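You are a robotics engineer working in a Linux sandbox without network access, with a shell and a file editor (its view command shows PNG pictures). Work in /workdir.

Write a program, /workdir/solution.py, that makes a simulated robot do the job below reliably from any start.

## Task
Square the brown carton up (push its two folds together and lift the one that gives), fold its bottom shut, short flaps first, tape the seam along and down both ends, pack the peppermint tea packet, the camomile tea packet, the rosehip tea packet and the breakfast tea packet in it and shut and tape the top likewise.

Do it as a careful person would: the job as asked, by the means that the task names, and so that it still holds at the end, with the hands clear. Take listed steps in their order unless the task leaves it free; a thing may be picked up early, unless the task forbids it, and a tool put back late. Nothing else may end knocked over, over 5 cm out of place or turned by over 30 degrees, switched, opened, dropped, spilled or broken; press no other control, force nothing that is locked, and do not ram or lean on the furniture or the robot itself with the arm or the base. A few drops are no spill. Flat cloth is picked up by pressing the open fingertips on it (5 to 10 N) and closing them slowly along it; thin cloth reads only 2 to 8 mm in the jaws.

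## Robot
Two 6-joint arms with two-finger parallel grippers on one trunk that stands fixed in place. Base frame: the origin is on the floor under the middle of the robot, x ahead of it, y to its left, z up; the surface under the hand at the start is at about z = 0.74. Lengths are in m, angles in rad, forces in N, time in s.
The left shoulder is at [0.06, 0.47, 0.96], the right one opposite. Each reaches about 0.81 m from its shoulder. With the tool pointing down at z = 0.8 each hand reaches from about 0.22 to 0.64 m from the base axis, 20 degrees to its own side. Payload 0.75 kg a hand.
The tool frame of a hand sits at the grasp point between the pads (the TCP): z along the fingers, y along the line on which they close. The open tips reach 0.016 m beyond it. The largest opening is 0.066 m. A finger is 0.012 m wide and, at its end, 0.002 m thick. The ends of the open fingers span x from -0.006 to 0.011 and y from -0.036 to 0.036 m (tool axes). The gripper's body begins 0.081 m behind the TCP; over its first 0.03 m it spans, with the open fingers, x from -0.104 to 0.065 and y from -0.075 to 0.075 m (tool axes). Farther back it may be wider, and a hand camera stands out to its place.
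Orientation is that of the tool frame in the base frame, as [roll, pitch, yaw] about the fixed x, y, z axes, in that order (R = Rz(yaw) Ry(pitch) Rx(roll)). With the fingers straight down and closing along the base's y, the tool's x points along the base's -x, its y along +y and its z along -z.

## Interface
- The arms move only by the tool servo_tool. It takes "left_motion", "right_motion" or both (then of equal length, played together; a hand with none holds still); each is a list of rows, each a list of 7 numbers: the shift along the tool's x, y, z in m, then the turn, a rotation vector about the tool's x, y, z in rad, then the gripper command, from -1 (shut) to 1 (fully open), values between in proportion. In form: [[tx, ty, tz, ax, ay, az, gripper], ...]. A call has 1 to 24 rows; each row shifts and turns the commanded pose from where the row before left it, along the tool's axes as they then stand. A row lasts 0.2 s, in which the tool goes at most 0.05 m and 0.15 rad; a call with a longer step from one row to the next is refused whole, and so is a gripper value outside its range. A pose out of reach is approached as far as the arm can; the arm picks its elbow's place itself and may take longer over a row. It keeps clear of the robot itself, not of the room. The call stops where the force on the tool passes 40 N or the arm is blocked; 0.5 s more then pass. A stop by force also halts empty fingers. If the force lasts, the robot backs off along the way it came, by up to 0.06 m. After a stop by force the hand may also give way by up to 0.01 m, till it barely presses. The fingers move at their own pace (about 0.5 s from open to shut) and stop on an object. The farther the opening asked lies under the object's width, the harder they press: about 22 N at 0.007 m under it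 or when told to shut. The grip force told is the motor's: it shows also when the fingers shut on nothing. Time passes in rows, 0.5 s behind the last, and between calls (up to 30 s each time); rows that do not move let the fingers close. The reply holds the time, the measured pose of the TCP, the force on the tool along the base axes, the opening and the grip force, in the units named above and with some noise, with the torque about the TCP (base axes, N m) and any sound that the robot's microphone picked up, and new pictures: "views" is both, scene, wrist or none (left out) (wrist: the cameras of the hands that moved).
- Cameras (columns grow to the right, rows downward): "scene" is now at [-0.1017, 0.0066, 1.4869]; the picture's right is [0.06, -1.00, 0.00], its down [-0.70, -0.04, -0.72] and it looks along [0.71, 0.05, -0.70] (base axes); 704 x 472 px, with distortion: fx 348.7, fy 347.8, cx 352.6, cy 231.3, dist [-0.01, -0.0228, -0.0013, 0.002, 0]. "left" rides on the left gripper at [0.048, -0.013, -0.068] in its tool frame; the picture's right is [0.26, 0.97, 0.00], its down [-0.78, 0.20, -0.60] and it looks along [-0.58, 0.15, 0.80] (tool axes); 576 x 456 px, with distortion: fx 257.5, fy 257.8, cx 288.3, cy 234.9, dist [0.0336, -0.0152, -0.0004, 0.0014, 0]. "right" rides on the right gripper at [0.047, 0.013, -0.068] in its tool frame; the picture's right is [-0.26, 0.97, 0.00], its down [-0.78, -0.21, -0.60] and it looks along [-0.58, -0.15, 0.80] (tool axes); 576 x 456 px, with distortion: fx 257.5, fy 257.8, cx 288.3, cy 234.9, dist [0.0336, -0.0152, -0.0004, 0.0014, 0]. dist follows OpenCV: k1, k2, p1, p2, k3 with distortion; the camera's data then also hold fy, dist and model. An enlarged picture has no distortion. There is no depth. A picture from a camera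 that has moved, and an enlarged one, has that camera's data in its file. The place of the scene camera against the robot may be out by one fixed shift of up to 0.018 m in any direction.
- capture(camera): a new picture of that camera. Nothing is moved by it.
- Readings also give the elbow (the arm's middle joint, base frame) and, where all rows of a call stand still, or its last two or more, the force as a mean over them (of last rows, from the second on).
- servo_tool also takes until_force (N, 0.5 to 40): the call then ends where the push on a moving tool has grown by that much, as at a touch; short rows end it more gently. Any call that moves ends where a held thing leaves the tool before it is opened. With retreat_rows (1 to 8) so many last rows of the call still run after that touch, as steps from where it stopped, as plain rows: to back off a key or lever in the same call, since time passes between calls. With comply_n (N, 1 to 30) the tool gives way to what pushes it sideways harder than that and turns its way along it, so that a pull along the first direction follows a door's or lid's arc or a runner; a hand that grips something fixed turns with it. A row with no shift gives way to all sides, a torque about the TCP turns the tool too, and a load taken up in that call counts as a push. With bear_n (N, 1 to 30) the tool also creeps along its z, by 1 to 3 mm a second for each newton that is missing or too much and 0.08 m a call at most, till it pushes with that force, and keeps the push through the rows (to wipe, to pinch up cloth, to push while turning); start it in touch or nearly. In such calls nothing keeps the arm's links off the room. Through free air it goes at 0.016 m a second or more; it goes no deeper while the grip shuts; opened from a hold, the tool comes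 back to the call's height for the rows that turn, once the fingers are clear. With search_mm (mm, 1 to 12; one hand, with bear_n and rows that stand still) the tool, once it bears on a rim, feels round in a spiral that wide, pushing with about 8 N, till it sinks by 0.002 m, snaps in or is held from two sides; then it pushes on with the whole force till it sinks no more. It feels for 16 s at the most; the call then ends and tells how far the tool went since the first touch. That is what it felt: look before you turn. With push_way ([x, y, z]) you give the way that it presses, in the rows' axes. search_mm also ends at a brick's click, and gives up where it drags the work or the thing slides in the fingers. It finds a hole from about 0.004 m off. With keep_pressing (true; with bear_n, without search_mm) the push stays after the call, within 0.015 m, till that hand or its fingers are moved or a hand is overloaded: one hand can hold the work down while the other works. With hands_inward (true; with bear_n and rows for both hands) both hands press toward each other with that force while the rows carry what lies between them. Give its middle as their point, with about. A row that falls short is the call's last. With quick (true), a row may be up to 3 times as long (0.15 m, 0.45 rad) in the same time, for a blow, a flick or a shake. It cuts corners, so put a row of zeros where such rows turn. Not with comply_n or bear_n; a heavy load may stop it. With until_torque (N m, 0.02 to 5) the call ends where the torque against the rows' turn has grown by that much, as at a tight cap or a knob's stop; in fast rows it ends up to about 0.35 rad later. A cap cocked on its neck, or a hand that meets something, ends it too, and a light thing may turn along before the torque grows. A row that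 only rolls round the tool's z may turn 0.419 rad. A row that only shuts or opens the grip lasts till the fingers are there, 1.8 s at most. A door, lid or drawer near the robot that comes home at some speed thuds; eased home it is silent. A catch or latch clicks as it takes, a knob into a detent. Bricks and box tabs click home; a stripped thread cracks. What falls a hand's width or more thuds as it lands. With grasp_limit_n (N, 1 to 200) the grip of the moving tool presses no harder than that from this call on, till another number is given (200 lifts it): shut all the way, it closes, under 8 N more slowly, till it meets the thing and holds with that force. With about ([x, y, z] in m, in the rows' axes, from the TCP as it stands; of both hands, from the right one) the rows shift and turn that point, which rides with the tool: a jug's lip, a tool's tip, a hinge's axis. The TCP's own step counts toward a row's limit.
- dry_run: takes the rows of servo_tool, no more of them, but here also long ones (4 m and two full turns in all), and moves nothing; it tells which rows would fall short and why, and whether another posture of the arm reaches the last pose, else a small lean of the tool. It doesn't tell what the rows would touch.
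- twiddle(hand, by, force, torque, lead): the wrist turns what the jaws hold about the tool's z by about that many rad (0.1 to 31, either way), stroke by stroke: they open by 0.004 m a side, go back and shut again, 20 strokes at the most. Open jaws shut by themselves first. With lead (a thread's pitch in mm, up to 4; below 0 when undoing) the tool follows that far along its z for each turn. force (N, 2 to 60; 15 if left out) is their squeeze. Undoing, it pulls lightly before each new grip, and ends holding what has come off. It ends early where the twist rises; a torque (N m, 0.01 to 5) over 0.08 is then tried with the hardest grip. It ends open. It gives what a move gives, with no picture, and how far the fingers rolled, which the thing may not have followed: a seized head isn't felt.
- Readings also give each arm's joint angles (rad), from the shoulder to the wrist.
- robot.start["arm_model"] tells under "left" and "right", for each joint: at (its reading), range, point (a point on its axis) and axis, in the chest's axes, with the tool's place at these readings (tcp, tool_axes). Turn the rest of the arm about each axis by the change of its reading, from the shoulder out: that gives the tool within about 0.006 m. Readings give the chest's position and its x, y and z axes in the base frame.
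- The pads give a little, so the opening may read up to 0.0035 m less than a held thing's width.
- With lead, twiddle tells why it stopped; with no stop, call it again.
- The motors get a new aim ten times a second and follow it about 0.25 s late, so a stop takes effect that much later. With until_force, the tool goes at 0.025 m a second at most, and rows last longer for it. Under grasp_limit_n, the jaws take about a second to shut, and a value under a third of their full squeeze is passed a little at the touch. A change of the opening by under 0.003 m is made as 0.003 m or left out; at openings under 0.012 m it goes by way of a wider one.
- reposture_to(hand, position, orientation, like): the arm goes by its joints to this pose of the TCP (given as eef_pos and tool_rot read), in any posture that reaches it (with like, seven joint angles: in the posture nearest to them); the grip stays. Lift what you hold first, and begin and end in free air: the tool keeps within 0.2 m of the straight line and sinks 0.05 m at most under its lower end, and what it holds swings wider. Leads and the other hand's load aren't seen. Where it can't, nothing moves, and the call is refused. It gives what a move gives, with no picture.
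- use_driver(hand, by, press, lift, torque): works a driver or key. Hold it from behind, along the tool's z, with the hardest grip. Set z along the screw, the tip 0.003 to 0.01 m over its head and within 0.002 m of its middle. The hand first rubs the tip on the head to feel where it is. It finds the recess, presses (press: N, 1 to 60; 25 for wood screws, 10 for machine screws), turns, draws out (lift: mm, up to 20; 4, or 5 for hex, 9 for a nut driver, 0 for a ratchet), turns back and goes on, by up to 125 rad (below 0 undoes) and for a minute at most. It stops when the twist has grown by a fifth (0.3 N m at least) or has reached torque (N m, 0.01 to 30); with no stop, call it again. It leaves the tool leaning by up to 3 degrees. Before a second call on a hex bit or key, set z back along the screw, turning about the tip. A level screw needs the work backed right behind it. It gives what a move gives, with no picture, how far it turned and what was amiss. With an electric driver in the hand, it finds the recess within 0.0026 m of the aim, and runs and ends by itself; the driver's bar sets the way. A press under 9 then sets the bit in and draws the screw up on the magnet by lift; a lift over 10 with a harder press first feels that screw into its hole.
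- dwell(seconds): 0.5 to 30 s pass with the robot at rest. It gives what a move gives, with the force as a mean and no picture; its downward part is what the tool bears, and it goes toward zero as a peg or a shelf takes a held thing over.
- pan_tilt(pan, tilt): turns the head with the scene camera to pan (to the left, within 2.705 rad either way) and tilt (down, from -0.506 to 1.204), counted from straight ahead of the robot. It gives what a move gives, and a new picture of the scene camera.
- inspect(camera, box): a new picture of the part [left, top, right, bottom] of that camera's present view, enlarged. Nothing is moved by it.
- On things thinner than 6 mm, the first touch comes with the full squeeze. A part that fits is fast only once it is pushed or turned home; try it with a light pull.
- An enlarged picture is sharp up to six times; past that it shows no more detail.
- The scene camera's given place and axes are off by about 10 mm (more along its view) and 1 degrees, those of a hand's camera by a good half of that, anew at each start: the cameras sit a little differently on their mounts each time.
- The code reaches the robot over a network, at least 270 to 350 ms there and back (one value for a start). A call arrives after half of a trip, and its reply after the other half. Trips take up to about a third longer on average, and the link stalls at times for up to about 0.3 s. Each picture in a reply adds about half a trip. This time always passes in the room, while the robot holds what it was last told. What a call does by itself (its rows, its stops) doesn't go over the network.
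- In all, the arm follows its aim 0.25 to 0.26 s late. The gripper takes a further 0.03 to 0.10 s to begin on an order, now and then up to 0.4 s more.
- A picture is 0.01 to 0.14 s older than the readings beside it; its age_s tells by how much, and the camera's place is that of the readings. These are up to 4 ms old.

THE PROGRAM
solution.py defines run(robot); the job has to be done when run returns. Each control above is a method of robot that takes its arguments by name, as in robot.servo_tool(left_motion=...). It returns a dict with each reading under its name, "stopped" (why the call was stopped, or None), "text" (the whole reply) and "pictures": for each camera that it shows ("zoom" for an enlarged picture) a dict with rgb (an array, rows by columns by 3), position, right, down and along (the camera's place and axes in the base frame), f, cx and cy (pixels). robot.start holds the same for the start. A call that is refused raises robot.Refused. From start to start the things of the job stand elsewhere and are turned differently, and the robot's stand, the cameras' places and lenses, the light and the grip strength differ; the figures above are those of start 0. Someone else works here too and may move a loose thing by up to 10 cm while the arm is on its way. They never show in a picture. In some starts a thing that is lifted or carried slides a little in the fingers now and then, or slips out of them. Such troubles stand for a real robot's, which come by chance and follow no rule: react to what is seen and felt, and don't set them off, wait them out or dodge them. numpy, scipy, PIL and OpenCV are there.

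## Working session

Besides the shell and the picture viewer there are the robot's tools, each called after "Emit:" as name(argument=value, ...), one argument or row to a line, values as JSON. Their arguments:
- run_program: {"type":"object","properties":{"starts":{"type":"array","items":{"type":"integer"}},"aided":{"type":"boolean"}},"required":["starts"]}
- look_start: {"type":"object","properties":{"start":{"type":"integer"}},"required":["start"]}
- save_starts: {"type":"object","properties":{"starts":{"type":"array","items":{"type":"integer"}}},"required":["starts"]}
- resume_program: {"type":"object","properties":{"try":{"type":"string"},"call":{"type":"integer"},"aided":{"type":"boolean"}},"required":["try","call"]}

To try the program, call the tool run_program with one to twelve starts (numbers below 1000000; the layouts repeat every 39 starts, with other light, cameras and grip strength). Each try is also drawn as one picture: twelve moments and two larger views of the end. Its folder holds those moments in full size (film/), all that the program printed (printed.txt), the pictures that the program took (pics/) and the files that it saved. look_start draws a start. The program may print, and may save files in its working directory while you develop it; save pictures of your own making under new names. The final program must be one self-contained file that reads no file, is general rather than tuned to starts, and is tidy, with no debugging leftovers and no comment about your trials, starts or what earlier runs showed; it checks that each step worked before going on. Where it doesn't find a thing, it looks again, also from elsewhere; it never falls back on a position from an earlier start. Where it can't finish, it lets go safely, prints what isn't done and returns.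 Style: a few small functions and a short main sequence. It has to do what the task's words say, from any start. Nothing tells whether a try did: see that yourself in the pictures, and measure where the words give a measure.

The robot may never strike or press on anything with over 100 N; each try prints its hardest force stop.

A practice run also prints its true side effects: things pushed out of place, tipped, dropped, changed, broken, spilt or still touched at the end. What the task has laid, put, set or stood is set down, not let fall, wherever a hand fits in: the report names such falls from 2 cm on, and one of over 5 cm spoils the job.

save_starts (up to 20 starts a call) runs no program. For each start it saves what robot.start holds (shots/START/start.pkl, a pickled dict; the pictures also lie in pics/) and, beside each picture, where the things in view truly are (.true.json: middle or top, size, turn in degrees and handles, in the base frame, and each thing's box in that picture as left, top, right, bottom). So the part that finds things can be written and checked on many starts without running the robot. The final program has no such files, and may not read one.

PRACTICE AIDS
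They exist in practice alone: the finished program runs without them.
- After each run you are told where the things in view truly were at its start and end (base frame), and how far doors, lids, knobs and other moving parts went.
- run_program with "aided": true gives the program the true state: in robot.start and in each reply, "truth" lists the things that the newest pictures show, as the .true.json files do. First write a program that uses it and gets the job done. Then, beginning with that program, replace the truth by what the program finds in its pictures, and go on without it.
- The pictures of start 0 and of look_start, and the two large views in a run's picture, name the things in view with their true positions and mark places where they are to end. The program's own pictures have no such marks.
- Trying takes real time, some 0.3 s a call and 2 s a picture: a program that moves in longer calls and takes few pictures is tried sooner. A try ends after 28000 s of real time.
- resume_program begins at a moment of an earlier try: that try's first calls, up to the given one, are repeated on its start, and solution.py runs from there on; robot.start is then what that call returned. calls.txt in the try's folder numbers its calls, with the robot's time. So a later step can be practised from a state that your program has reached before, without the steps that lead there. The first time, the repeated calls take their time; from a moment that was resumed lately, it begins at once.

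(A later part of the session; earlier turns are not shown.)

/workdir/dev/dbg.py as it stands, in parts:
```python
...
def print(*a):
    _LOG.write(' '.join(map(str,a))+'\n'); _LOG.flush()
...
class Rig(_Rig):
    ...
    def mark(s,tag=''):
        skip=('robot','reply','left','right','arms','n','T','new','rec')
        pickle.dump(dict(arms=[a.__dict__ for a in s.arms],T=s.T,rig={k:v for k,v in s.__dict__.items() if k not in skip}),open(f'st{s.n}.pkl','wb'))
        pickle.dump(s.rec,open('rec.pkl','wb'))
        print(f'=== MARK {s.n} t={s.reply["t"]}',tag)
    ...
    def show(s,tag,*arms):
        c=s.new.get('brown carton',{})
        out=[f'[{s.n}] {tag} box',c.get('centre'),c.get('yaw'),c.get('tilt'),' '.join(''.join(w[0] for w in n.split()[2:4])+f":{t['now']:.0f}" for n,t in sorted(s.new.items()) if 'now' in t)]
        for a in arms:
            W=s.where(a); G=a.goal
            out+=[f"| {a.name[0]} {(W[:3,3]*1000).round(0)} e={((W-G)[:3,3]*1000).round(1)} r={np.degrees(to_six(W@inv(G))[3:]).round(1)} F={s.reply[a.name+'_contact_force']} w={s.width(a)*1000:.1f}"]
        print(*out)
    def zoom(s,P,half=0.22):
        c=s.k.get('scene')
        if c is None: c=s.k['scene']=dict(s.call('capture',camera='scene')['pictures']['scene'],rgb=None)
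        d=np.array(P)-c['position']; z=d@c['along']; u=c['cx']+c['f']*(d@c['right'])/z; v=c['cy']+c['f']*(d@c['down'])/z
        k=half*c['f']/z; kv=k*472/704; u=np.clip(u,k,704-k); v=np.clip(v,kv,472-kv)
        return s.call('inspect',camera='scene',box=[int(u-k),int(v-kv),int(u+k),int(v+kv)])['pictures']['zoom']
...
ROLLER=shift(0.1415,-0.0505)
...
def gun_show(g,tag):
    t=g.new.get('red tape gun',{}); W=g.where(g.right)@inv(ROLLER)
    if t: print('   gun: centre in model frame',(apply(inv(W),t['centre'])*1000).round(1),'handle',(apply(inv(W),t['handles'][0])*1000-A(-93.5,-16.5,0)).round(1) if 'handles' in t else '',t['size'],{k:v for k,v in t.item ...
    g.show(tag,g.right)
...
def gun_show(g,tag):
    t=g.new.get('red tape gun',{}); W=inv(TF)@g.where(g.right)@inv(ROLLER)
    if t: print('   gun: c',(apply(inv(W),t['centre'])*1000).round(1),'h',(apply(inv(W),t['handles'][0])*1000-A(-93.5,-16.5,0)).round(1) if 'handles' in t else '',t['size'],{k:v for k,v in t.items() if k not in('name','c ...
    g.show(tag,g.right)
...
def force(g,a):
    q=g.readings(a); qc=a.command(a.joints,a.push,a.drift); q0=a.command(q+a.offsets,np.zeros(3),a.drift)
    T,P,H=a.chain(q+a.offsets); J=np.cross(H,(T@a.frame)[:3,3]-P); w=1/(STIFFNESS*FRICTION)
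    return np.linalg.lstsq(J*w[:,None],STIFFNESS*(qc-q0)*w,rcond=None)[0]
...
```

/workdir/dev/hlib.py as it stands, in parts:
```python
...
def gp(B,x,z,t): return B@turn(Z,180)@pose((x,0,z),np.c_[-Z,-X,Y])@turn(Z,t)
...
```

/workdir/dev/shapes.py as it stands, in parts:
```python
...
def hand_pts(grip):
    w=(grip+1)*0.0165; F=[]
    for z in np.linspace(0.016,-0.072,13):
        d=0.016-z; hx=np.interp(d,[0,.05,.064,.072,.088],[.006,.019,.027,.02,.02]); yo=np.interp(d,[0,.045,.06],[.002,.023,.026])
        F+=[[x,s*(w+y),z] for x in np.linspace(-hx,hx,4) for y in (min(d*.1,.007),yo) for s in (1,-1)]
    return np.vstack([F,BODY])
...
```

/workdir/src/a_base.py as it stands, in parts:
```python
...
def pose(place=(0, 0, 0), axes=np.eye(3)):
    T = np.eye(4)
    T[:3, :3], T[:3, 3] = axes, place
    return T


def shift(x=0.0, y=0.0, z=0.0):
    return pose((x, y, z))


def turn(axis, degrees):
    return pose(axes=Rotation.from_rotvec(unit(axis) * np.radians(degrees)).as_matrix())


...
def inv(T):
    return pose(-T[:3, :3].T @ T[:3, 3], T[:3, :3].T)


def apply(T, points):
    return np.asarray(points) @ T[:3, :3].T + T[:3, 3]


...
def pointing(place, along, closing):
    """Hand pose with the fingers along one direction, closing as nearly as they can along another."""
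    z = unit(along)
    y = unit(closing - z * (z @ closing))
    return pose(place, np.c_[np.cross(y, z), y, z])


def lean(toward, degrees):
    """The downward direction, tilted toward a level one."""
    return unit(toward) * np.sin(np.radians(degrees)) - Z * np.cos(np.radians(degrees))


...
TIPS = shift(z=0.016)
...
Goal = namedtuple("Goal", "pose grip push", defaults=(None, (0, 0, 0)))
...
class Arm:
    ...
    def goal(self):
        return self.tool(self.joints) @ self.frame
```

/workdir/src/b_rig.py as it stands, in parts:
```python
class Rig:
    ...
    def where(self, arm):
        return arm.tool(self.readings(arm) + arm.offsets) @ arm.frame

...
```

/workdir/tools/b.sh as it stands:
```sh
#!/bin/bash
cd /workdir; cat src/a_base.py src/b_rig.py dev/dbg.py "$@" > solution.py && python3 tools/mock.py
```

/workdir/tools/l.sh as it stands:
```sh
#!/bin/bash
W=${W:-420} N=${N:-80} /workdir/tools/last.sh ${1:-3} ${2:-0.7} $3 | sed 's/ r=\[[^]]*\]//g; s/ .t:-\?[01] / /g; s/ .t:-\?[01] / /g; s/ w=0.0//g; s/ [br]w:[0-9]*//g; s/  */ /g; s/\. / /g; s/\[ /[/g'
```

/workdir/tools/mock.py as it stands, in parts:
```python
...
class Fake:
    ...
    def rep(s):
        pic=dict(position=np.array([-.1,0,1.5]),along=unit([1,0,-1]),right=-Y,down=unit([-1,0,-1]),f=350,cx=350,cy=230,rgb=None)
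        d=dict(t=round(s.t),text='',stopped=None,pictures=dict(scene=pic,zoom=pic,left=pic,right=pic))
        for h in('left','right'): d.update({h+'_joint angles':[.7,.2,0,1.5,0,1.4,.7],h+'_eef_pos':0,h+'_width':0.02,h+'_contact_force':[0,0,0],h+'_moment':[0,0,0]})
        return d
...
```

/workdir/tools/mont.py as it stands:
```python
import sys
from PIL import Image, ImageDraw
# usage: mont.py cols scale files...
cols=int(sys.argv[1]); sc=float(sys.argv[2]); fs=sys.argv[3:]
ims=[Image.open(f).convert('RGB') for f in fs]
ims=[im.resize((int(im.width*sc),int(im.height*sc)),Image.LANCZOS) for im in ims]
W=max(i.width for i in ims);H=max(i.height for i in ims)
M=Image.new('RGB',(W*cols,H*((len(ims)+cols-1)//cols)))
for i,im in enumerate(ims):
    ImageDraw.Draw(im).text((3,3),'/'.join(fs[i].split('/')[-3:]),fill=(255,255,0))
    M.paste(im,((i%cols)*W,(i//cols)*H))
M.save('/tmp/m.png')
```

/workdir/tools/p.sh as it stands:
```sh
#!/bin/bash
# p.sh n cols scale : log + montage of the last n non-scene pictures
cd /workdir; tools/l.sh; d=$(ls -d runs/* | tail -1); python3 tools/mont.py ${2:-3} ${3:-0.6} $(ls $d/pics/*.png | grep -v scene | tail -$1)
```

```bash
cd /workdir && cat >> dev/hlib.py <<'EOF'
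def twisted(B,x,z,t,tw):
    P=inv(ROLLER)@shift(-.045,-.0165); return gp(B,x,z,t)@P@turn(Z,-tw)@inv(P)
EOF
sed -i "s/h+'_width':0.02,/h+'_width':0.02,h+'_gripper_force':22,/" tools/mock.py
cat > dev/h5.py <<'EOF'
@guarded
def run(robot):
    g=Rig(robot,('039_start28',98)); L,R=g.arms; B=g.k['B']; d=-B[:3,0]; N=apply(B,(-0.11,0,-0.0))
    def G(x,z,t,tw=0,f=0,down=0): return Goal(twisted(B,x,z,t,tw),push=f*d-down*Z)
    def go(*goals,speed=0.03):
        g.go(R,*[G(*a) for a in goals],speed=speed,rate=0.4); gun_show(g,f'{goals[-1]} {(apply(inv(B),g.where(R)[:3,3])*1000).round()} {(B[:3,:3].T@force(g,R)).round(1)}')
    g.go(L,Goal(L.goal,push=-15*Z))
    go((-.1253,-.047,-6)); go((-.1253,-.047,-3,5,4,1.5)); go((-.1253,-.047,0,8,5.5,2)); go((-.1253,-.047,0,10,6.5,2))
    go((-.1253,-.028,0,10,6.5,-1)); go((-.1253,-.009,0,10,6.5,-1))
    go((-.1253,-.003,0,3,1,-1),(-.124,.01,0,1,0,0)); go((-.105,.012,5,0,1,6)); go((-.03,.012,10,0,1.5,7))
    s=np.sign(L.goal[2,1]); pin=B@pointing((-0.02,0.047,0),lean(-Y,50),s*Z)
    g.go(L,Goal(shift(z=0.02)@L.goal),speed=0.05); g.go(L,shift(z=0.02)@pin,speed=0.1); g.go(L,Goal(pin,push=-16*Z),speed=0.04); g.show('pin',L); g.mark()
    go((.105,.012,25,0,1.5,7),speed=0.04); go((.108,.012,58,0,0,1)); g.mark()
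    go((.125,.01,58),(.128,-.008,58)); go((.1253,-.009,55,-5,-4,1.5)); go((.1253,-.009,53,-8,-5.5,2)); go((.1253,-.009,53,-10,-6.5,2))
    go((.1253,-.028,53,-10,-6.5,3)); go((.1253,-.047,53,-10,-6.5,3)); go((.1253,-.062,53,-10,-6.5,3)); go((.1253,-.055,35,-3,-2,0))
    g.go(R,gp(B,0.15,-0.03,35),gp(B,0.15,0.04,20),gp(B,0.05,0.06,0),speed=0.08); g.zoom(N,0.15); gun_show(g,'end'); g.mark()
EOF
tools/b.sh dev/hlib.py dev/h5.py | tail -3
cat > tools/q.sh <<'EOF'
#!/bin/bash
/workdir/tools/p.sh $* | sed 's/\[0.307, 0.125, 0.058\] {}.*//; s/ bb:.* rb:[0-9]*//; s/| r.* w=/w=/' | awk '/^ gun/{g=$0;next}{print $0 g; g=""}'
EOF
chmod +x tools/q.sh
```

```text
line [406, 433] move {'arms': 41}
line [406, 436] move {'arms': 37}
mock ok
```

Emit:
resume_program(
  try="039_start28",
  call=98,
  aided=true,
)

```text
start 28: the program ran to its end; ended at 269 s after 25 calls; force stops 0; side effects: tea carton back bottom is still touched; tape gun is still touched; tea carton front bottom is still touched; picture: runs/044_start28/film.png
truly, at the start (base frame, m): brown carton middle [0.438, -0.094, 0.742], turned -89.0 degrees; peppermint tea packet middle [0.347, 0.184, 0.759], turned -4.0 degrees; brown carton inside top [0.396, -0.094, 0.818], turned -89.0 degrees; camomile tea packet middle [0.47, 0.312, 0.759], turned -43.0 degrees; rosehip tea packet middle [0.492, 0.157, 0.759], turned 72.0 degrees; breakfast tea packet middle [0.655, 0.24, 0.759], turned -165.0 degrees; brown carton left bottom flap middle [0.355, -0.06, 0.748], turned to 0.0 degrees (shut 90.0, open 0.0); brown carton front bottom flap middle [0.352, -0.095, 0.742], turned to 0.0 degrees (shut 90.0, open 0.0); brown carton left wall middle [0.438, -0.058, 0.748], turned to 2.0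 degrees (shut 90.0, open 0.0); brown carton back bottom flap middle [0.355, -0.245, 0.751], turned to 0.0 degrees (shut 90.0, open 0.0); brown carton back wall middle [0.442, -0.243, 0.751], turned to 178.0 degrees (shut 90.0, open 0.0); brown carton left top flap middle [0.52, -0.057, 0.748], turned to 0.0 degrees (shut 90.0, open 0.0); brown carton front top flap middle [0.525, -0.092, 0.742], turned to 0.0 degrees (shut 90.0, open 0.0); brown carton back top flap middle [0.528, -0.242, 0.751], turned to 0.0 degrees (shut 90.0, open 0.0)
truly, at the end (base frame, m): brown carton middle [0.465, 0.045, 0.863], turned 145.0 degrees; peppermint tea packet middle [0.347, 0.184, 0.759], turned -4.0 degrees; brown carton inside top [0.421, -0.018, 0.906], turned 145.0 degrees; camomile tea packet middle [0.47, 0.312, 0.759], turned -43.0 degrees; rosehip tea packet middle [0.5, 0.158, 0.759], turned 79.0 degrees; breakfast tea packet middle [0.655, 0.24, 0.759], turned -165.0 degrees; brown carton right bottom flap middle [0.36, 0.024, 0.908], turned to 90.0 degrees (shut 90.0, open 0.0); brown carton back bottom flap middle [0.399, -0.05, 0.912], turned to 90.3 degrees (shut 90.0, open 0.0); brown carton front bottom flap middle [0.443, 0.014, 0.915], turned to 85.1 degrees (shut 90.0, open 0.0); red tape gun middle [0.365, -0.07, 1.109], turned -135.0 degrees; brown carton right wall middle [0.329, 0.045, 0.863], turned to 89.7 degrees (shut 90.0, open 0.0); brown carton back wall middle [0.377, -0.082, 0.864], turned to 90.3 degrees (shut 90.0, open 0.0); brown carton right top flap middle [0.329, 0.045, 0.781], turned to -0.0 degrees (shut 90.0, open 0.0); brown carton back top flap middle [0.376, -0.083, 0.778], turned to -1.6 degrees (shut 90.0, open 0.0); brown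 carton front top flap middle [0.461, 0.039, 0.777], turned to 9.7 degrees (shut 90.0, open 0.0); leaflet middle [0.767, -0.124, 0.873], turned -93.0 degrees
truly, parts that move: brown carton left bottom flap turns from 90 (shut) to 0 (open) degrees: 0 at the start, 0 to 90 on the way, 90 at the end; brown carton front bottom flap turns from 90 (shut) to 0 (open) degrees: 0 at the start, 0 to 88.8 on the way, 85.1 at the end; brown carton left wall turns from 90 (shut) to 0 (open) degrees: 2 at the start, 2 to 89.9 on the way, 89.7 at the end; brown carton back bottom flap turns from 90 (shut) to 0 (open) degrees: 0 at the start, 0 to 90.3 on the way, 90.3 at the end; brown carton back wall turns from 90 (shut) to 0 (open) degrees: 178 at the start, 90.1 to 178 on the way, 90.3 at the end; brown carton left top flap turns from 90 (shut) to 0 (open) degrees: 0 at the start, 0 to 0 on the way, 0 at the end; brown carton front top flap turns from 90 (shut) to 0 (open) degrees: 0 at the start, 0 to 9.7 on the way, 9.7 at the end; brown carton back top flap turns from 90 (shut) to 0 (open) degrees: 0 at the start, -2.7 to 2.4 on the way, -1.6 at the end
```

```bash
cd /workdir && tools/q.sh 1 1 0.8
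```

```text
03:46:41
[100] (-0.1253, -0.047, -6) [128 -0 -53.] [-0.7 -1.1 -0.2] box [0.416, 0.011, 0.864] 152.0 90 w=21.8 gun: c [0.6 -3.1 -1.9] h [0.6 -5.2 -0.4] 
[101] (-0.1253, -0.047, -3, 5, 4, 1.5) [106 -1 -50.] [-4 -1.1 -0.6] box [0.416, 0.011, 0.864] 152.0 90 w=23.3 gun: c [0.4 2.5 -1.2] h [3.3 -9.8 -0.1] 
[102] (-0.1253, -0.047, 0, 8, 5.5, 2) [104 -1 -48.] [-6.4 0.9 -6 ] box [0.416, 0.011, 0.864] 152.0 90 w=24.1 gun: c [-0.1 3 -2.3] h [3.2 -10.5 -0.5] 
[103] (-0.1253, -0.047, 0, 10, 6.5, 2) [90 -1 -39.] [-6.2 1.2 -3.9] box [0.416, 0.011, 0.864] 152.0 90 w=25.9 gun: c [-2.3 8.6 -1 ] h [3.5 -10.3 -1.6] 
[104] (-0.1253, -0.028, 0, 10, 6.5, -1) [87 1 -19.] [-6.4 0.6 -3.5] box [0.416, 0.011, 0.864] 152.0 90 w=27.0 gun: c [-1.7 9.1 -0.4] h [4.8 -12.1 -2.9] 
[105] (-0.1253, -0.009, 0, 10, 6.5, -1) [84 2 4.] [-6.4 0.5 -5 ] box [0.416, 0.011, 0.864] 152.0 90 w=27.4 gun: c [-2.6 9.7 -0.9] h [4.2 -12.2 -2.7] 
[106] (-0.124, 0.01, 0, 1, 0, 0) [120 -1 2.] [0 -0.8 1.3] box [0.416, 0.011, 0.864] 152.0 90 w=22.2 gun: c [3.6 -0.7 2.8] h [4.7 -6.1 1.7] 
[107] (-0.105, 0.012, 5, 0, 1, 6) [119 -9 -3.] [-2.8 -0.7 -0.7] box [0.416, 0.011, 0.864] 152.0 90 w=22.2 gun: c [4.3 -0.9 1.8] h [5.1 -6.7 -0 ] 
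[108] (-0.03, 0.012, 10, 0, 1.5, 7) [18 -1 7.] [-0.3 0 -4.2] box [0.415, 0.011, 0.864] 152.0 90 w=22.2 gun: c [1.6 -0.5 17.6] h [6.6 -4 -11.4] 
[111] pin box [0.464, 0.044, 0.863] 145.0 90 | l [382 -3 914.] e=[-6.2 -2.7 0.1] F=[0.5, -2.0, 19.6]
=== MARK 111 t=239.2 
[112] (0.105, 0.012, 25, 0, 1.5, 7) [-123 -6 -2.] [0.2 -0.3 -1.1] box [0.464, 0.044, 0.863] 145.0 90 w=21.8 gun: c [9.6 -3.2 7.6] h [10.2 -4.3 1.9] 
[113] (0.108, 0.012, 58, 0, 0, 1) [-110 -0 12.] [0.5 0.1 -1.1] box [0.464, 0.044, 0.863] 145.0 90 w=21.8 gun: c [8.8 -6.6 10.2] h [7.9 -3.4 1.3] 
=== MARK 113 t=249.5 
[114] (0.128, -0.008, 58) [-126 2 -1.] [-0.1 -0.1 -1.1] box [0.464, 0.044, 0.863] 145.0 90 w=21.8 gun: c [8.4 -6.7 10.4] h [7.9 -2.9 1.2] 
[115] (0.1253, -0.009, 55, -5, -4, 1.5) [-106 -0 0.] [2 -0.3 -0.9] box [0.464, 0.044, 0.863] 145.0 90 w=22.2 gun: c [8.1 -9 12 ] h [6.9 -1.9 1.7] 
[116] (0.1253, -0.009, 53, -8, -5.5, 2) [-103 1 5.] [4.3 -0.7 -1.6] box [0.464, 0.044, 0.863] 145.0 90 w=22.6 gun: c [8 -11.7 14.6] h [7.5 -1.5 1.8] 
[117] (0.1253, -0.009, 53, -10, -6.5, 2) [-99 1 12.] [5.2 -1.4 -0.9] box [0.464, 0.044, 0.863] 145.0 90 w=23.7 gun: c [7.8 -14.6 17.9] h [7.5 -1.7 1.2] 
[118] (0.1253, -0.028, 53, -10, -6.5, 3) [-96 -1 1.] [5.3 0.8 -3.8] box [0.465, 0.045, 0.863] 145.0 90 w=23.7 gun: c [8.3 -14.9 19 ] h [8.6 -1.6 1.6] 
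[119] (0.1253, -0.047, 53, -10, -6.5, 3) [-96 -1 -18.] [5.3 0.9 -3.8] box [0.465, 0.045, 0.863] 145.0 90 w=23.7 gun: c [8.4 -15.2 18.9] h [8.3 -1.3 1.4] 
[120] (0.1253, -0.062, 53, -10, -6.5, 3) [-96 -2 -31.] [5.3 0.7 -3.7] box [0.465, 0.045, 0.863] 145.0 90 w=23.7 gun: c [8.7 -15.5 19.3] h [8.7 -1.8 1.7] 
[121] (0.1253, -0.055, 35, -3, -2, 0) [-100 -1 -48.] [-0.1 0.5 -1.8] box [0.465, 0.045, 0.863] 145.0 90 w=21.1 gun: c [8.8 -11.1 21.6] h [10.4 -5.7 -0.3] 
[123] end box [0.465, 0.045, 0.863] 145.0 90 w=21.1 gun: c [8.5 -10 18.2] h [9.9 -5.1 -0.4] 
=== MARK 123 t=268.0 
```

View /tmp/m.png

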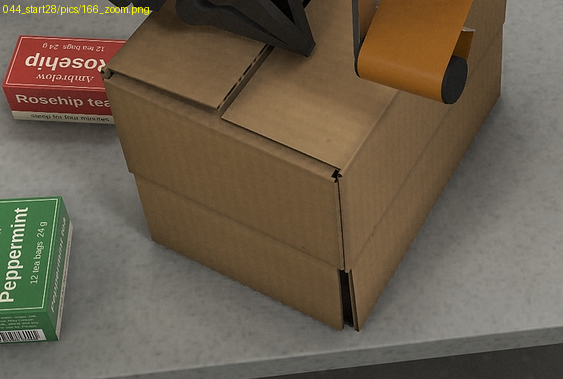

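```bash
cd /workdir && cat > dev/h5.py <<'EOF'
@guarded
def run(robot):
    g=Rig(robot,('040_start28',116)); L,R=g.arms; B=g.k['B']; d=-B[:3,0]; N=apply(B,(-0.11,0,-0.0))
    def G(y,x,z,t,tw=0,f=0,down=0): return Goal(twisted(B@shift(y=y),x,z,t,tw),push=f*d-down*Z)
    def go(*goals,speed=0.03):
        g.go(R,*[G(*a) for a in goals],speed=speed,rate=0.4)
        if len(goals[-1])>4: gun_show(g,f'{goals[-1]} {(apply(inv(B),g.where(R)[:3,3])*1000).round()} {(B[:3,:3].T@force(g,R)).round(1)}')
    g.go(L,Goal(L.goal,push=-15*Z))
    go((0,.14,.04,50),speed=0.1)
    for y,z in ((0.015,-0.009),(-0.015,-0.028),(0.015,-0.047),(-0.015,-0.047)):
        go((y,.14,z,58),speed=0.06); go((y,.1253,z,58),(y,.1253,z,57,-2,-3,1)); go((y,.1253,z,55,-5,-5,1.5)); go((y,.14,z,58),speed=0.06)
    g.go(R,gp(B,0.15,0.04,20),gp(B,0.05,0.06,0),speed=0.08); g.zoom(N,0.15)
    go((0,-.14,.03,0),speed=0.1)
    for y,z in ((0.015,-0.009),(-0.015,-0.028),(0.015,-0.047),(-0.015,-0.047)):
        go((y,-.14,z,-6),speed=0.06); go((y,-.1253,z,-6),(y,-.1253,z,-5,2,2.5,1)); go((y,-.1253,z,-3,5,4,1.5)); go((y,-.14,z,-6),speed=0.06)
    g.mark()
EOF
tools/b.sh dev/hlib.py dev/h5.py | tail -3
```

```text
line [406, 435] move {'r_leaflet': -1}
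line [406, 435] move {'r_leaflet': -6}
mock ok
```

Emit:
resume_program(
  try="040_start28",
  call=116,
  aided=true,
)

```text
start 28: the program ran to its end; ended at 318 s after 37 calls; force stops 0; side effects: tea carton front bottom is still touched; tape gun is still touched; picture: runs/045_start28/film.png
truly, at the start (base frame, m): brown carton middle [0.438, -0.094, 0.742], turned -89.0 degrees; peppermint tea packet middle [0.347, 0.184, 0.759], turned -4.0 degrees; brown carton inside top [0.396, -0.094, 0.818], turned -89.0 degrees; camomile tea packet middle [0.47, 0.312, 0.759], turned -43.0 degrees; rosehip tea packet middle [0.492, 0.157, 0.759], turned 72.0 degrees; breakfast tea packet middle [0.655, 0.24, 0.759], turned -165.0 degrees; brown carton left bottom flap middle [0.355, -0.06, 0.748], turned to 0.0 degrees (shut 90.0, open 0.0); brown carton front bottom flap middle [0.352, -0.095, 0.742], turned to 0.0 degrees (shut 90.0, open 0.0); brown carton left wall middle [0.438, -0.058, 0.748], turned to 2.0 degrees (shut 90.0, open 0.0); brown carton back bottom flap middle [0.355, -0.245, 0.751], turned to 0.0 degrees (shut 90.0, open 0.0); brown carton back wall middle [0.442, -0.243, 0.751], turned to 178.0 degrees (shut 90.0, open 0.0); brown carton left top flap middle [0.52, -0.057, 0.748], turned to 0.0 degrees (shut 90.0, open 0.0); brown carton front top flap middle [0.525, -0.092, 0.742], turned to 0.0 degrees (shut 90.0, open 0.0); brown carton back top flap middle [0.528, -0.242, 0.751], turned to 0.0 degrees (shut 90.0, open 0.0)
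truly, at the end (base frame, m): brown carton middle [0.417, 0.012, 0.864], turned 152.0 degrees; peppermint tea packet middle [0.347, 0.184, 0.759], turned -4.0 degrees; brown carton inside top [0.381, -0.056, 0.906], turned 152.0 degrees; camomile tea packet middle [0.47, 0.312, 0.759], turned -43.0 degrees; rosehip tea packet middle [0.5, 0.158, 0.759], turned 79.0 degrees; breakfast tea packet middle [0.655, 0.24, 0.759], turned -165.0 degrees; brown carton front bottom flap middle [0.399, -0.022, 0.912], turned to 90.3 degrees (shut 90.0, open 0.0); brown carton right bottom flap middle [0.316, -0.022, 0.908], turned to 90.0 degrees (shut 90.0, open 0.0); red tape gun middle [0.55, -0.168, 0.99], turned 163.0 degrees; brown carton back bottom flap middle [0.364, -0.091, 0.912], turned to 89.7 degrees (shut 90.0, open 0.0); brown carton left bottom flap middle [0.447, -0.09, 0.908], turned to 90.0 degrees (shut 90.0, open 0.0); brown carton right wall middle [0.282, -0.004, 0.864], turned to 90.2 degrees (shut 90.0, open 0.0); brown carton back wall middle [0.346, -0.124, 0.864], turned to 89.8 degrees (shut 90.0, open 0.0); brown carton front top flap middle [0.417, 0.012, 0.778], turned to 0.8 degrees (shut 90.0, open 0.0); brown carton left wall middle [0.481, -0.108, 0.864], turned to 90.2 degrees (shut 90.0, open 0.0); brown carton right top flap middle [0.282, -0.004, 0.781], turned to -0.0 degrees (shut 90.0, open 0.0)
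truly, parts that move: brown carton left bottom flap turns from 90 (shut) to 0 (open) degrees: 0 at the start, 0 to 90 on the way, 90 at the end; brown carton front bottom flap turns from 90 (shut) to 0 (open) degrees: 0 at the start, 0 to 90.3 on the way, 90.3 at the end; brown carton left wall turns from 90 (shut) to 0 (open) degrees: 2 at the start, 2 to 90.2 on the way, 90.2 at the end; brown carton back bottom flap turns from 90 (shut) to 0 (open) degrees: 0 at the start, 0 to 90.1 on the way, 89.7 at the end; brown carton back wall turns from 90 (shut) to 0 (open) degrees: 178 at the start, 89.8 to 178 on the way, 89.8 at the end; brown carton left top flap turns from 90 (shut) to 0 (open) degrees: 0 at the start, 0 to 0 on the way, 0 at the end; brown carton front top flap turns from 90 (shut) to 0 (open) degrees: 0 at the start, 0 to 0.8 on the way, 0.8 at the end; brown carton back top flap turns from 90 (shut) to 0 (open) degrees: 0 at the start, 0 to 1.3 on the way, 0.9 at the end
```

```bash
cd /workdir && tools/q.sh 1 1 0.8 | sed 's/box.*90 w/w/'
```

```text
03:50:59
 [120] >> ['heard: rip']
[120] (0.015, 0.1253, -0.009, 57, -2, -3, 1) [-116 15 -6.] [2.3 -0.2 -1.7] w=22.9 gun: c [4.3 -8.7 -0.3] h [3.6 -2.7 -0.5] 
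[121] (0.015, 0.1253, -0.009, 55, -5, -5, 1.5) [-111 12 -0.] [5.1 1.3 -2.5] w=23.3 gun: c [5 -10.1 -0 ] h [3.3 -1.8 -0.9] 
[124] (-0.015, 0.1253, -0.028, 57, -2, -3, 1) [-111 -16 -24.] [0.9 -0 -0.9] w=23.3 gun: c [4.5 -10.2 0.5] h [3.4 -0.9 -0.4] 
[125] (-0.015, 0.1253, -0.028, 55, -5, -5, 1.5) [-111 -16 -19.] [4.5 0.4 -1.6] w=23.7 gun: c [5 -10.4 1 ] h [3.9 0 -0.6] 
[128] (0.015, 0.1253, -0.047, 57, -2, -3, 1) [-110 13 -43.] [1.2 0.6 -1.5] w=23.7 gun: c [5.1 -11.1 0.7] h [4 -1.3 -0.1] 
[129] (0.015, 0.1253, -0.047, 55, -5, -5, 1.5) [-111 13 -40.] [4.4 0.5 -1 ] w=23.7 gun: c [6 -11.3 2.2] h [4.5 -1.6 -0.2] 
[132] (-0.015, 0.1253, -0.047, 57, -2, -3, 1) [-111 -16 -43.] [0.9 -0.1 -1.3] w=23.7 gun: c [5.3 -11 1.9] h [4.1 -0 -0.4] 
[133] (-0.015, 0.1253, -0.047, 55, -5, -5, 1.5) [-110 -17 -38.] [4.4 0.2 -1.7] w=24.1 gun: c [5.9 -11.8 2.1] h [3.9 -0.3 -0.4] 
 [137] >> ['heard: snap']
[139] (0.015, -0.1253, -0.009, -5, 2, 2.5, 1) [123 15 -13.] [-2.5 0.9 -0.5] w=22.2 gun: c [6.3 -1.2 2.3] h [7.7 -5.5 1.3] 
 [140] >> ['heard: rip']
[140] (0.015, -0.1253, -0.009, -3, 5, 4, 1.5) [107 15 -11.] [-3.6 0.8 -2.3] w=23.3 gun: c [5 3.6 1.5] h [7.9 -8.4 1.1] 
 [142] >> ['heard: snap']
[143] (-0.015, -0.1253, -0.028, -5, 2, 2.5, 1) [123 -16 -31.] [-2.9 -0.5 0.9] w=22.2 gun: c [8.2 -0.4 2 ] h [8.6 -5.8 0.6] 
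[144] (-0.015, -0.1253, -0.028, -3, 5, 4, 1.5) [107 -17 -29.] [-4 -0 -2.] w=23.3 gun: c [6.7 3.8 1.5] h [9.8 -9.5 0.8] 
[147] (0.015, -0.1253, -0.047, -5, 2, 2.5, 1) [121 15 -51.] [-2.9 -0.8 0.2] w=22.2 gun: c [10.8 0 2.3] h [11.5 -6.6 1.2] 
[148] (0.015, -0.1253, -0.047, -3, 5, 4, 1.5) [107 12 -49.] [-4.1 -0.1 -2.3] w=23.3 gun: c [8.7 3.8 2.9] h [11.6 -8.5 1.7] 
[151] (-0.015, -0.1253, -0.047, -5, 2, 2.5, 1) [121 -16 -50.] [-2.4 0.5 -0.3] w=22.2 gun: c [12 0.4 2.8] h [13.5 -5.3 1.4] 
[152] (-0.015, -0.1253, -0.047, -3, 5, 4, 1.5) [108 -16 -47.] [-3.4 1.9 -3 ] w=23.3 gun: c [11.9 3.9 2.5] h [14.9 -8.6 1.4] 
=== MARK 153 t=318.2 
```

View /tmp/m.png

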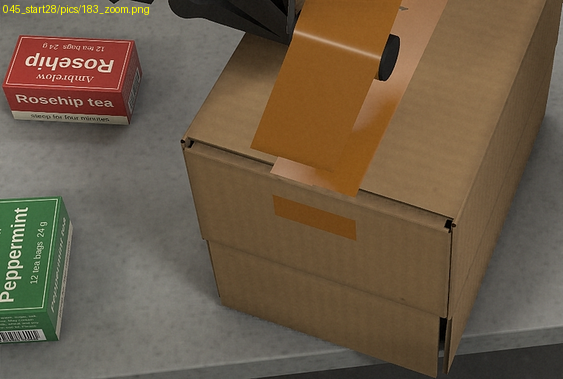

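```bash
cd /workdir
cat > dev/h5.py <<'EOF'
@guarded
def run(robot):
    g=Rig(robot,('039_start28',98)); L,R=g.arms; B=g.k['B']; d=-B[:3,0]; N=apply(B,(-0.11,0,-0.0)); n=[d]
    def G(x,z,t,tw=0,f=0,down=0):
        T=twisted(B@shift(y=0.013),x,z,t,tw); c=gp(B,x,z,0)[:3,3]
        return Goal(pose(c)@turn(np.cross(-B[:3,1],n[0]),3)@pose(-c)@T,push=f*d-down*Z)
    def go(*goals,speed=0.03,views='none'):
        g.go(R,*[G(*a) for a in goals],speed=speed,rate=0.4,views=views); gun_show(g,f'{goals[-1]} {(apply(inv(B),g.where(R)[:3,3])*1000).round()} {(B[:3,:3].T@force(g,R)).round(1)}')
    go((-.135,-.066,-8),(-.1253,-.066,-6),(-.1253,-.066,-3,5,4.5,0))
    for z in (-.047,-.028,-.009): go((-.1253,z,-3,5,4.5,-1))
    go((-.13,-.005,-3,2,0,0),(-.13,.024,0,1,0,0)); n[0]=-Z
    go((-.102,.024,5),(-.102,.012,5,0,0,6)); go((-.03,.012,10,0,1.5,7))
    s=np.sign(L.goal[2,1]); pin=B@pointing((-0.02,0.06,0),lean(-Y,50),s*Z)
    g.go(L,Goal(shift(z=0.02)@L.goal),speed=0.05); g.go(L,shift(z=0.02)@pin,speed=0.1); g.go(L,Goal(pin,push=-12*Z),speed=0.04); g.show('pin',L); g.mark()
    go((.103,.012,25,0,1.5,7),speed=0.04); go((.103,.02,30)); n[0]=-d
    go((.135,.02,58),(.135,-.012,58,-2)); go((.1253,-.012,57,-2),(.1253,-.012,55,-6,-4.5,1.5))
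    for z in (-.028,-.047,-.066): go((.1253,z,55,-6,-4.5,2.5))
    go((.1253,-.06,33,-4,-2,0))
    g.go(R,gp(B,0.15,-0.03,35),gp(B,0.15,0.04,20),gp(B,0.0,0.06,0),speed=0.08); g.zoom(N,0.15); gun_show(g,'end'); g.mark()
EOF
tools/b.sh dev/hlib.py dev/h5.py | tail -3
```

```text
line [406, 436] move {'arms': 49}
line [406, 439] move {'arms': 47}
mock ok
```

Emit:
resume_program(
  try="039_start28",
  call=98,
  aided=true,
)

```text
start 28: the program ran to its end; ended at 267 s after 21 calls; force stops 0; side effects: tea carton front bottom is still touched; tape gun is still touched; picture: runs/046_start28/film.png
truly, at the start (base frame, m): brown carton middle [0.438, -0.094, 0.742], turned -89.0 degrees; peppermint tea packet middle [0.347, 0.184, 0.759], turned -4.0 degrees; brown carton inside top [0.396, -0.094, 0.818], turned -89.0 degrees; camomile tea packet middle [0.47, 0.312, 0.759], turned -43.0 degrees; rosehip tea packet middle [0.492, 0.157, 0.759], turned 72.0 degrees; breakfast tea packet middle [0.655, 0.24, 0.759], turned -165.0 degrees; brown carton left bottom flap middle [0.355, -0.06, 0.748], turned to 0.0 degrees (shut 90.0, open 0.0); brown carton front bottom flap middle [0.352, -0.095, 0.742], turned to 0.0 degrees (shut 90.0, open 0.0); brown carton left wall middle [0.438, -0.058, 0.748], turned to 2.0 degrees (shut 90.0, open 0.0); brown carton back bottom flap middle [0.355, -0.245, 0.751], turned to 0.0 degrees (shut 90.0, open 0.0); brown carton back wall middle [0.442, -0.243, 0.751], turned to 178.0 degrees (shut 90.0, open 0.0); brown carton left top flap middle [0.52, -0.057, 0.748], turned to 0.0 degrees (shut 90.0, open 0.0); brown carton front top flap middle [0.525, -0.092, 0.742], turned to 0.0 degrees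 (shut 90.0, open 0.0); brown carton back top flap middle [0.528, -0.242, 0.751], turned to 0.0 degrees (shut 90.0, open 0.0)
truly, at the end (base frame, m): brown carton middle [0.417, 0.01, 0.864], turned 152.0 degrees; peppermint tea packet middle [0.347, 0.184, 0.759], turned -4.0 degrees; brown carton inside top [0.381, -0.058, 0.906], turned 152.0 degrees; camomile tea packet middle [0.47, 0.312, 0.759], turned -43.0 degrees; rosehip tea packet middle [0.5, 0.158, 0.759], turned 79.0 degrees; breakfast tea packet middle [0.655, 0.24, 0.759], turned -165.0 degrees; brown carton front bottom flap middle [0.399, -0.024, 0.912], turned to 90.1 degrees (shut 90.0, open 0.0); red tape gun middle [0.419, -0.077, 1.108], turned 146.0 degrees; brown carton right bottom flap middle [0.316, -0.024, 0.908], turned to 89.8 degrees (shut 90.0, open 0.0); brown carton back bottom flap middle [0.363, -0.092, 0.912], turned to 90.1 degrees (shut 90.0, open 0.0); brown carton right wall middle [0.282, -0.006, 0.864], turned to 89.9 degrees (shut 90.0, open 0.0); brown carton front top flap middle [0.417, 0.01, 0.778], turned to -0.4 degrees (shut 90.0, open 0.0); brown carton back wall middle [0.345, -0.126, 0.864], turned to 90.1 degrees (shut 90.0, open 0.0); brown carton right top flap middle [0.282, -0.006, 0.781], turned to -0.0 degrees (shut 90.0, open 0.0); brown carton back top flap middle [0.346, -0.125, 0.778], turned to 2.0 degrees (shut 90.0, open 0.0); leaflet middle [0.767, -0.124, 0.873], turned -93.0 degrees
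truly, parts that move: brown carton left bottom flap turns from 90 (shut) to 0 (open) degrees: 0 at the start, 0 to 90 on the way, 89.8 at the end; brown carton front bottom flap turns from 90 (shut) to 0 (open) degrees: 0 at the start, 0 to 90.2 on the way, 90.1 at the end; brown carton left wall turns from 90 (shut) to 0 (open) degrees: 2 at the start, 2 to 89.9 on the way, 89.9 at the end; brown carton back bottom flap turns from 90 (shut) to 0 (open) degrees: 0 at the start, 0 to 90.3 on the way, 90.1 at the end; brown carton back wall turns from 90 (shut) to 0 (open) degrees: 178 at the start, 90.1 to 178 on the way, 90.1 at the end; brown carton left top flap turns from 90 (shut) to 0 (open) degrees: 0 at the start, 0 to 0 on the way, 0 at the end; brown carton front top flap turns from 90 (shut) to 0 (open) degrees: 0 at the start, -0.4 to 0 on the way, -0.4 at the end; brown carton back top flap turns from 90 (shut) to 0 (open) degrees: 0 at the start, 0 to 2.2 on the way, 2 at the end
```

```bash
cd /workdir && tools/q.sh 1 1 0.8 | sed 's/box.*90 w/w/'
```

```text
03:56:27
[99] (-0.1253, -0.066, -3, 5, 4.5, 0) [105 14 -65.] [-4.4 -0.5 -2 ] w=23.7 gun: c [-0.2 3.2 -1.8] h [3 -9.8 -0.5] 
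[100] (-0.1253, -0.047, -3, 5, 4.5, -1) [103 16 -46.] [-4.4 -1.1 -2.5] w=24.1 gun: c [0.3 4.1 -1.3] h [3.7 -9.7 -0.3] 
 [101] >> ['heard: rip']
[101] (-0.1253, -0.028, -3, 5, 4.5, -1) [103 17 -25.] [-4.4 -1.1 -3.1] w=24.1 gun: c [0.3 4.2 -0.7] h [3.9 -10.4 0.4] 
 [102] >> ['heard: rip']
[102] (-0.1253, -0.009, -3, 5, 4.5, -1) [103 17 1.] [-4.1 0.8 -4.4] w=24.1 gun: c [0.9 3 -1.7] h [4.2 -10.7 -0.3] 
[103] (-0.13, 0.024, 0, 1, 0, 0) [126 13 17.] [-0.7 -3.8 4.3] w=21.8 gun: c [3 -3.2 0.6] h [3.9 -5.4 0.8] 
 [104] >> ['heard: rip']
[104] (-0.102, 0.012, 5, 0, 0, 6) [103 15 16.] [-1 -2.8 -3.3] w=21.8 gun: c [2.7 -2.9 -0.1] h [2.8 -4.7 -0.5] 
 [105] >> ['heard: rip, rip']
[105] (-0.03, 0.012, 10, 0, 1.5, 7) [26 16 17.] [-1.5 -1 -7.8] w=21.8 gun: c [4.1 -3.7 -0.2] h [4.2 -4.5 -2.1] 
[108] pin box [0.416, 0.011, 0.864] 152.0 90 | l [396 14 915.] e=[1.7 2.2 0.8] F=[1.5, 1.0, 16.6]
=== MARK 108 t=237.4 
 [109] >> ['heard: rip, rip, rip, rip']
[109] (0.103, 0.012, 25, 0, 1.5, 7) [-106 16 17.] [-0.8 -0.8 -9.8] w=21.8 gun: c [3.1 -4.5 1.1] h [4.2 -7.8 -3.8] 
[110] (0.103, 0.02, 30) [-102 13 20.] [0.2 0.2 -2.2] w=21.8 gun: c [3.4 -4.7 0.6] h [3.8 -6.5 -2.9] 
[112] (0.135, -0.012, 58, -2) [-129 13 -3.] [0 0.2 -1 ] w=21.8 gun: c [2.5 -6.2 1 ] h [3 -7.5 -3.1] 
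 [113] >> ['heard: rip']
[113] (0.1253, -0.012, 55, -6, -4.5, 1.5) [-111 13 -2.] [4.6 0.7 -2.5] w=23.7 gun: c [4.9 -11.4 2.7] h [3.2 -1.6 -2.8] 
[114] (0.1253, -0.028, 55, -6, -4.5, 2.5) [-111 12 -11.] [4.7 2.1 -4 ] w=23.7 gun: c [5.9 -12.2 4.3] h [4.6 -0.7 -2.9] 
 [115] >> ['heard: rip']
[115] (0.1253, -0.047, 55, -6, -4.5, 2.5) [-111 10 -32.] [4.4 2.5 -3 ] w=23.7 gun: c [6 -10.8 4 ] h [4.6 0.1 -2.6] 
[116] (0.1253, -0.066, 55, -6, -4.5, 2.5) [-111 12 -52.] [4.4 1.3 -2.9] w=23.7 gun: c [5.7 -11.1 3.7] h [4.8 -0.4 -2.4] 
[117] (0.1253, -0.06, 33, -4, -2, 0) [-115 16 -51.] [4.4 1.3 -8.6] w=23.7 gun: c [6.4 -10.8 3.9] h [5.6 -0.4 -2.3] 
 [118] >> ['heard: snap']
[119] end w=22.6 gun: c [7.6 -7.5 -1.3] h [6 -2.4 -1 ] 
=== MARK 119 t=266.8 
```

View /tmp/m.png

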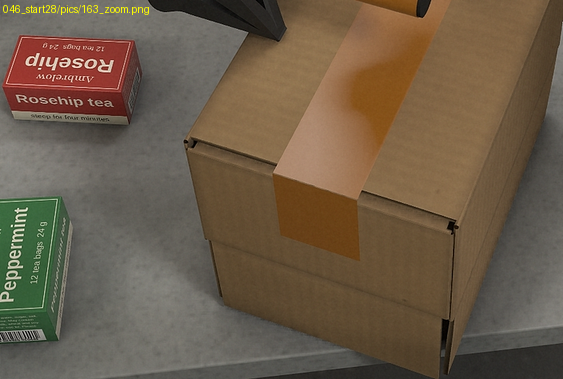

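```bash
cd /workdir && cp dev/h5.py dev/tape_ok.py
cat > dev/pack1.py <<'EOF'
exec(open('src/a_base.py').read()); exec(open('src/b_rig.py').read()); exec(open('dev/shapes.py').read())
np.set_printoptions(precision=1,suppress=True,linewidth=200)
HP=apply(inv(TIPS),hand_pts(0.6))
def clear(P):
    # distance of points to the tube (inner .10975 x .07425, tops .912/.916)
    dx=np.hypot(np.maximum(.10975-np.abs(P[:,0]),0),np.maximum(P[:,2]-.912,0))-np.minimum(np.maximum(np.abs(P[:,0])-.10975,0),np.maximum(.912-P[:,2],0))
    dy=np.hypot(np.maximum(.07425-np.abs(P[:,1]),0),np.maximum(P[:,2]-.916,0))-np.minimum(np.maximum(np.abs(P[:,1])-.07425,0),np.maximum(.916-P[:,2],0))
    return min(dx.min(),dy.min())
for psi in (0,15,30,45,60):
  for lam in (-30,-15,0,10,15,20,25,30,35):
    P0=apply(turn(Z,psi)@pointing((0,0,.773),lean(-Y,lam),X),HP); P0=P0[P0[:,2]<.95]
    res=[]
    for x in np.arange(-.06,.061,.015):
        c,y=max((clear(P0+[x,y,0]),y) for y in np.arange(-.06,.061,.003)); res.append(f'{c*1000:4.0f}@{y*1000:3.0f}')
    print(psi,f'{lam:3d}',*res)
print(pointing((0,0,.773),lean(-Y,20),X))
EOF
python3 dev/pack1.py
```

```text
0 -30  -31@ 60  -31@ 60  -31@ 60  -31@ 60  -31@ 60  -31@ 60  -31@ 60  -31@ 60  -31@ 60
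0 -15  -25@ 60  -17@ 54  -17@ 54  -17@ 54  -17@ 54  -17@ 54  -17@ 54  -17@ 54  -25@ 60
0   0  -25@ 33  -14@ 24  -14@ 24  -14@ 24  -14@ 24  -14@ 24  -14@ 24  -14@ 24  -25@ 33
0  10  -25@ 18  -10@  3   -8@  0   -8@  0   -8@  0   -8@  0   -8@  0  -10@  3  -25@ 18
0  15  -25@ 12  -10@ -3   -4@ -9   -4@ -9   -4@ -9   -4@ -9   -4@ -9  -10@ -3  -25@ 12
0  20  -25@  6  -10@ -9   -1@-18   -1@-18   -1@-18   -1@-18   -1@-18  -10@ -9  -25@  6
0  25  -25@  0  -10@-15    1@-27    1@-27    1@-27    1@-27    1@-27  -10@-15  -25@  0
0  30  -25@ -6  -10@-27    2@-45    2@-45    2@-45    2@-45    2@-45  -10@-27  -25@ -6
0  35  -25@-18  -10@-45   -1@-57   -1@-57   -1@-57   -1@-57   -1@-57  -10@-45  -25@-18
15 -30  -32@ 60  -32@ 60  -32@ 60  -32@ 60  -32@ 60  -32@ 60  -32@ 60  -32@ 60  -42@ 60
15 -15  -22@ 51  -20@ 51  -20@ 51  -20@ 51  -20@ 51  -20@ 51  -20@ 51  -20@ 51  -35@ 60
15   0  -28@ 33  -15@ 21  -15@ 21  -15@ 21  -15@ 21  -15@ 21  -15@ 21  -15@ 21  -28@ 33
15  10  -33@ 21  -18@  6  -11@  0  -11@  0  -11@  0  -11@  0  -11@  0  -11@  0  -24@ 12
15  15  -35@ 18  -20@  3   -8@ -9   -8@ -9   -8@ -9   -8@ -9   -8@ -9   -8@ -9  -22@  3
15  20  -38@ 15  -23@  0   -8@-15   -6@-18   -6@-18   -6@-18   -6@-18   -6@-18  -20@ -3
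15  25  -40@ 12  -25@ -3  -10@-18   -1@-27   -1@-27   -1@-27   -1@-27   -3@-27  -18@-12
15  30  -42@  9  -27@ -6  -12@-27    2@-48    2@-48    2@-48    2@-48   -1@-45  -16@-21
15  35  -44@  6  -29@-18  -14@-42   -1@-60   -1@-60   -1@-60   -1@-60   -1@-60  -14@-42
30 -30  -21@ 60  -21@ 60  -21@ 60  -21@ 60  -21@ 60  -21@ 60  -24@ 60  -39@ 60  -54@ 60
30 -15  -17@ 45  -17@ 45  -17@ 45  -17@ 45  -17@ 45  -17@ 45  -17@ 45  -28@ 57  -41@ 60
30   0  -25@ 30  -14@ 21  -14@ 21  -14@ 21  -14@ 21  -14@ 21  -14@ 21  -14@ 21  -25@ 30
30  10  -34@ 27  -20@ 12   -9@  0   -9@  0   -9@  0   -9@  0   -9@  0   -9@  0  -17@  9
30  15  -39@ 24  -24@  9   -9@ -6   -7@ -9   -7@ -9   -7@ -9   -7@ -9   -7@ -9  -13@  0
30  20  -43@ 24  -29@  9  -14@ -6   -4@-15   -4@-15   -4@-15   -4@-15   -4@-15  -10@ -9
30  25  -47@ 21  -33@  9  -18@ -6   -3@-24   -1@-24   -1@-24   -1@-24   -1@-24   -6@-21
30  30  -51@ 21  -37@  9  -22@ -9   -7@-33    1@-45    1@-45    1@-45    1@-45   -2@-42
30  35  -56@ 21  -41@  6  -26@-15  -11@-42   -1@-54   -1@-54   -1@-54   -1@-54   -1@-54
45 -30  -11@ 51  -11@ 51  -11@ 51  -11@ 51  -24@ 60  -39@ 60  -54@ 60  -69@ 60  -80@ 60
45 -15  -12@ 33  -12@ 33  -12@ 33  -12@ 33  -12@ 33  -24@ 45  -38@ 60  -48@ 60  -56@ 60
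45   0  -17@ 24   -8@ 15   -8@ 15   -8@ 15   -8@ 15   -8@ 15  -13@ 18  -24@ 30  -30@ 36
45  10  -31@ 24  -16@  9   -4@ -3   -4@ -3   -4@ -3   -4@ -3   -4@ -3   -9@  0  -14@  6
45  15  -36@ 21  -23@  9   -8@ -6   -4@ -9   -4@ -9   -4@ -9   -4@ -9   -4@ -9   -7@ -9
45  20  -42@ 21  -29@  9  -14@ -6   -1@-18   -1@-18   -1@-18   -1@-18   -1@-18   -2@-18
45  25  -48@ 21  -35@  9  -20@ -6   -5@-21   -1@-27   -1@-27   -1@-27   -1@-27   -1@-27
45  30  -53@ 21  -40@  9  -25@ -6  -10@-21    2@-36    2@-36    2@-36    2@-36    2@-36
45  35  -58@ 21  -46@  9  -31@ -6  -16@-21   -1@-42    0@-45    0@-45    0@-45    0@-45
60 -30   -4@ 27   -4@ 27  -15@ 36  -30@ 51  -45@ 60  -60@ 60  -75@ 60  -83@ 60  -90@ 60
60 -15   -4@ 15   -4@ 15   -4@ 15  -12@ 21  -27@ 36  -38@ 48  -49@ 57  -56@ 60  -59@ 60
60   0  -18@ 15   -3@  0   -3@  0   -3@  0   -3@  0  -11@  9  -22@ 21  -30@ 27  -30@ 27
60  10  -32@ 21  -17@  6   -2@ -9   -2@ -9   -2@ -9   -2@ -9   -4@ -9  -14@  3  -14@  3
60  15  -38@ 21  -23@  6   -8@ -9   -3@-12   -3@-12   -3@-12   -3@-12   -7@ -9   -7@ -9
60  20  -43@ 21  -28@  6  -13@ -9   -3@-18   -3@-18   -3@-18   -3@-18   -3@-18   -3@-18
60  25  -48@ 24  -33@  9  -18@ -6   -3@-21   -3@-21   -3@-21   -3@-21   -3@-21   -3@-21
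60  30  -52@ 24  -37@  9  -22@ -6  -11@-18   -4@-24   -4@-24   -4@-24   -4@-24   -4@-24
60  35  -58@ 24  -43@  9  -29@ -3  -21@-12  -10@-24   -4@-30   -4@-30   -4@-30   -4@-30
[[ 0.   1.  -0.   0. ]
 [ 0.9  0.  -0.3  0. ]
 [-0.3  0.  -0.9  0.8]
 [ 0.   0.   0.   1. ]]
```

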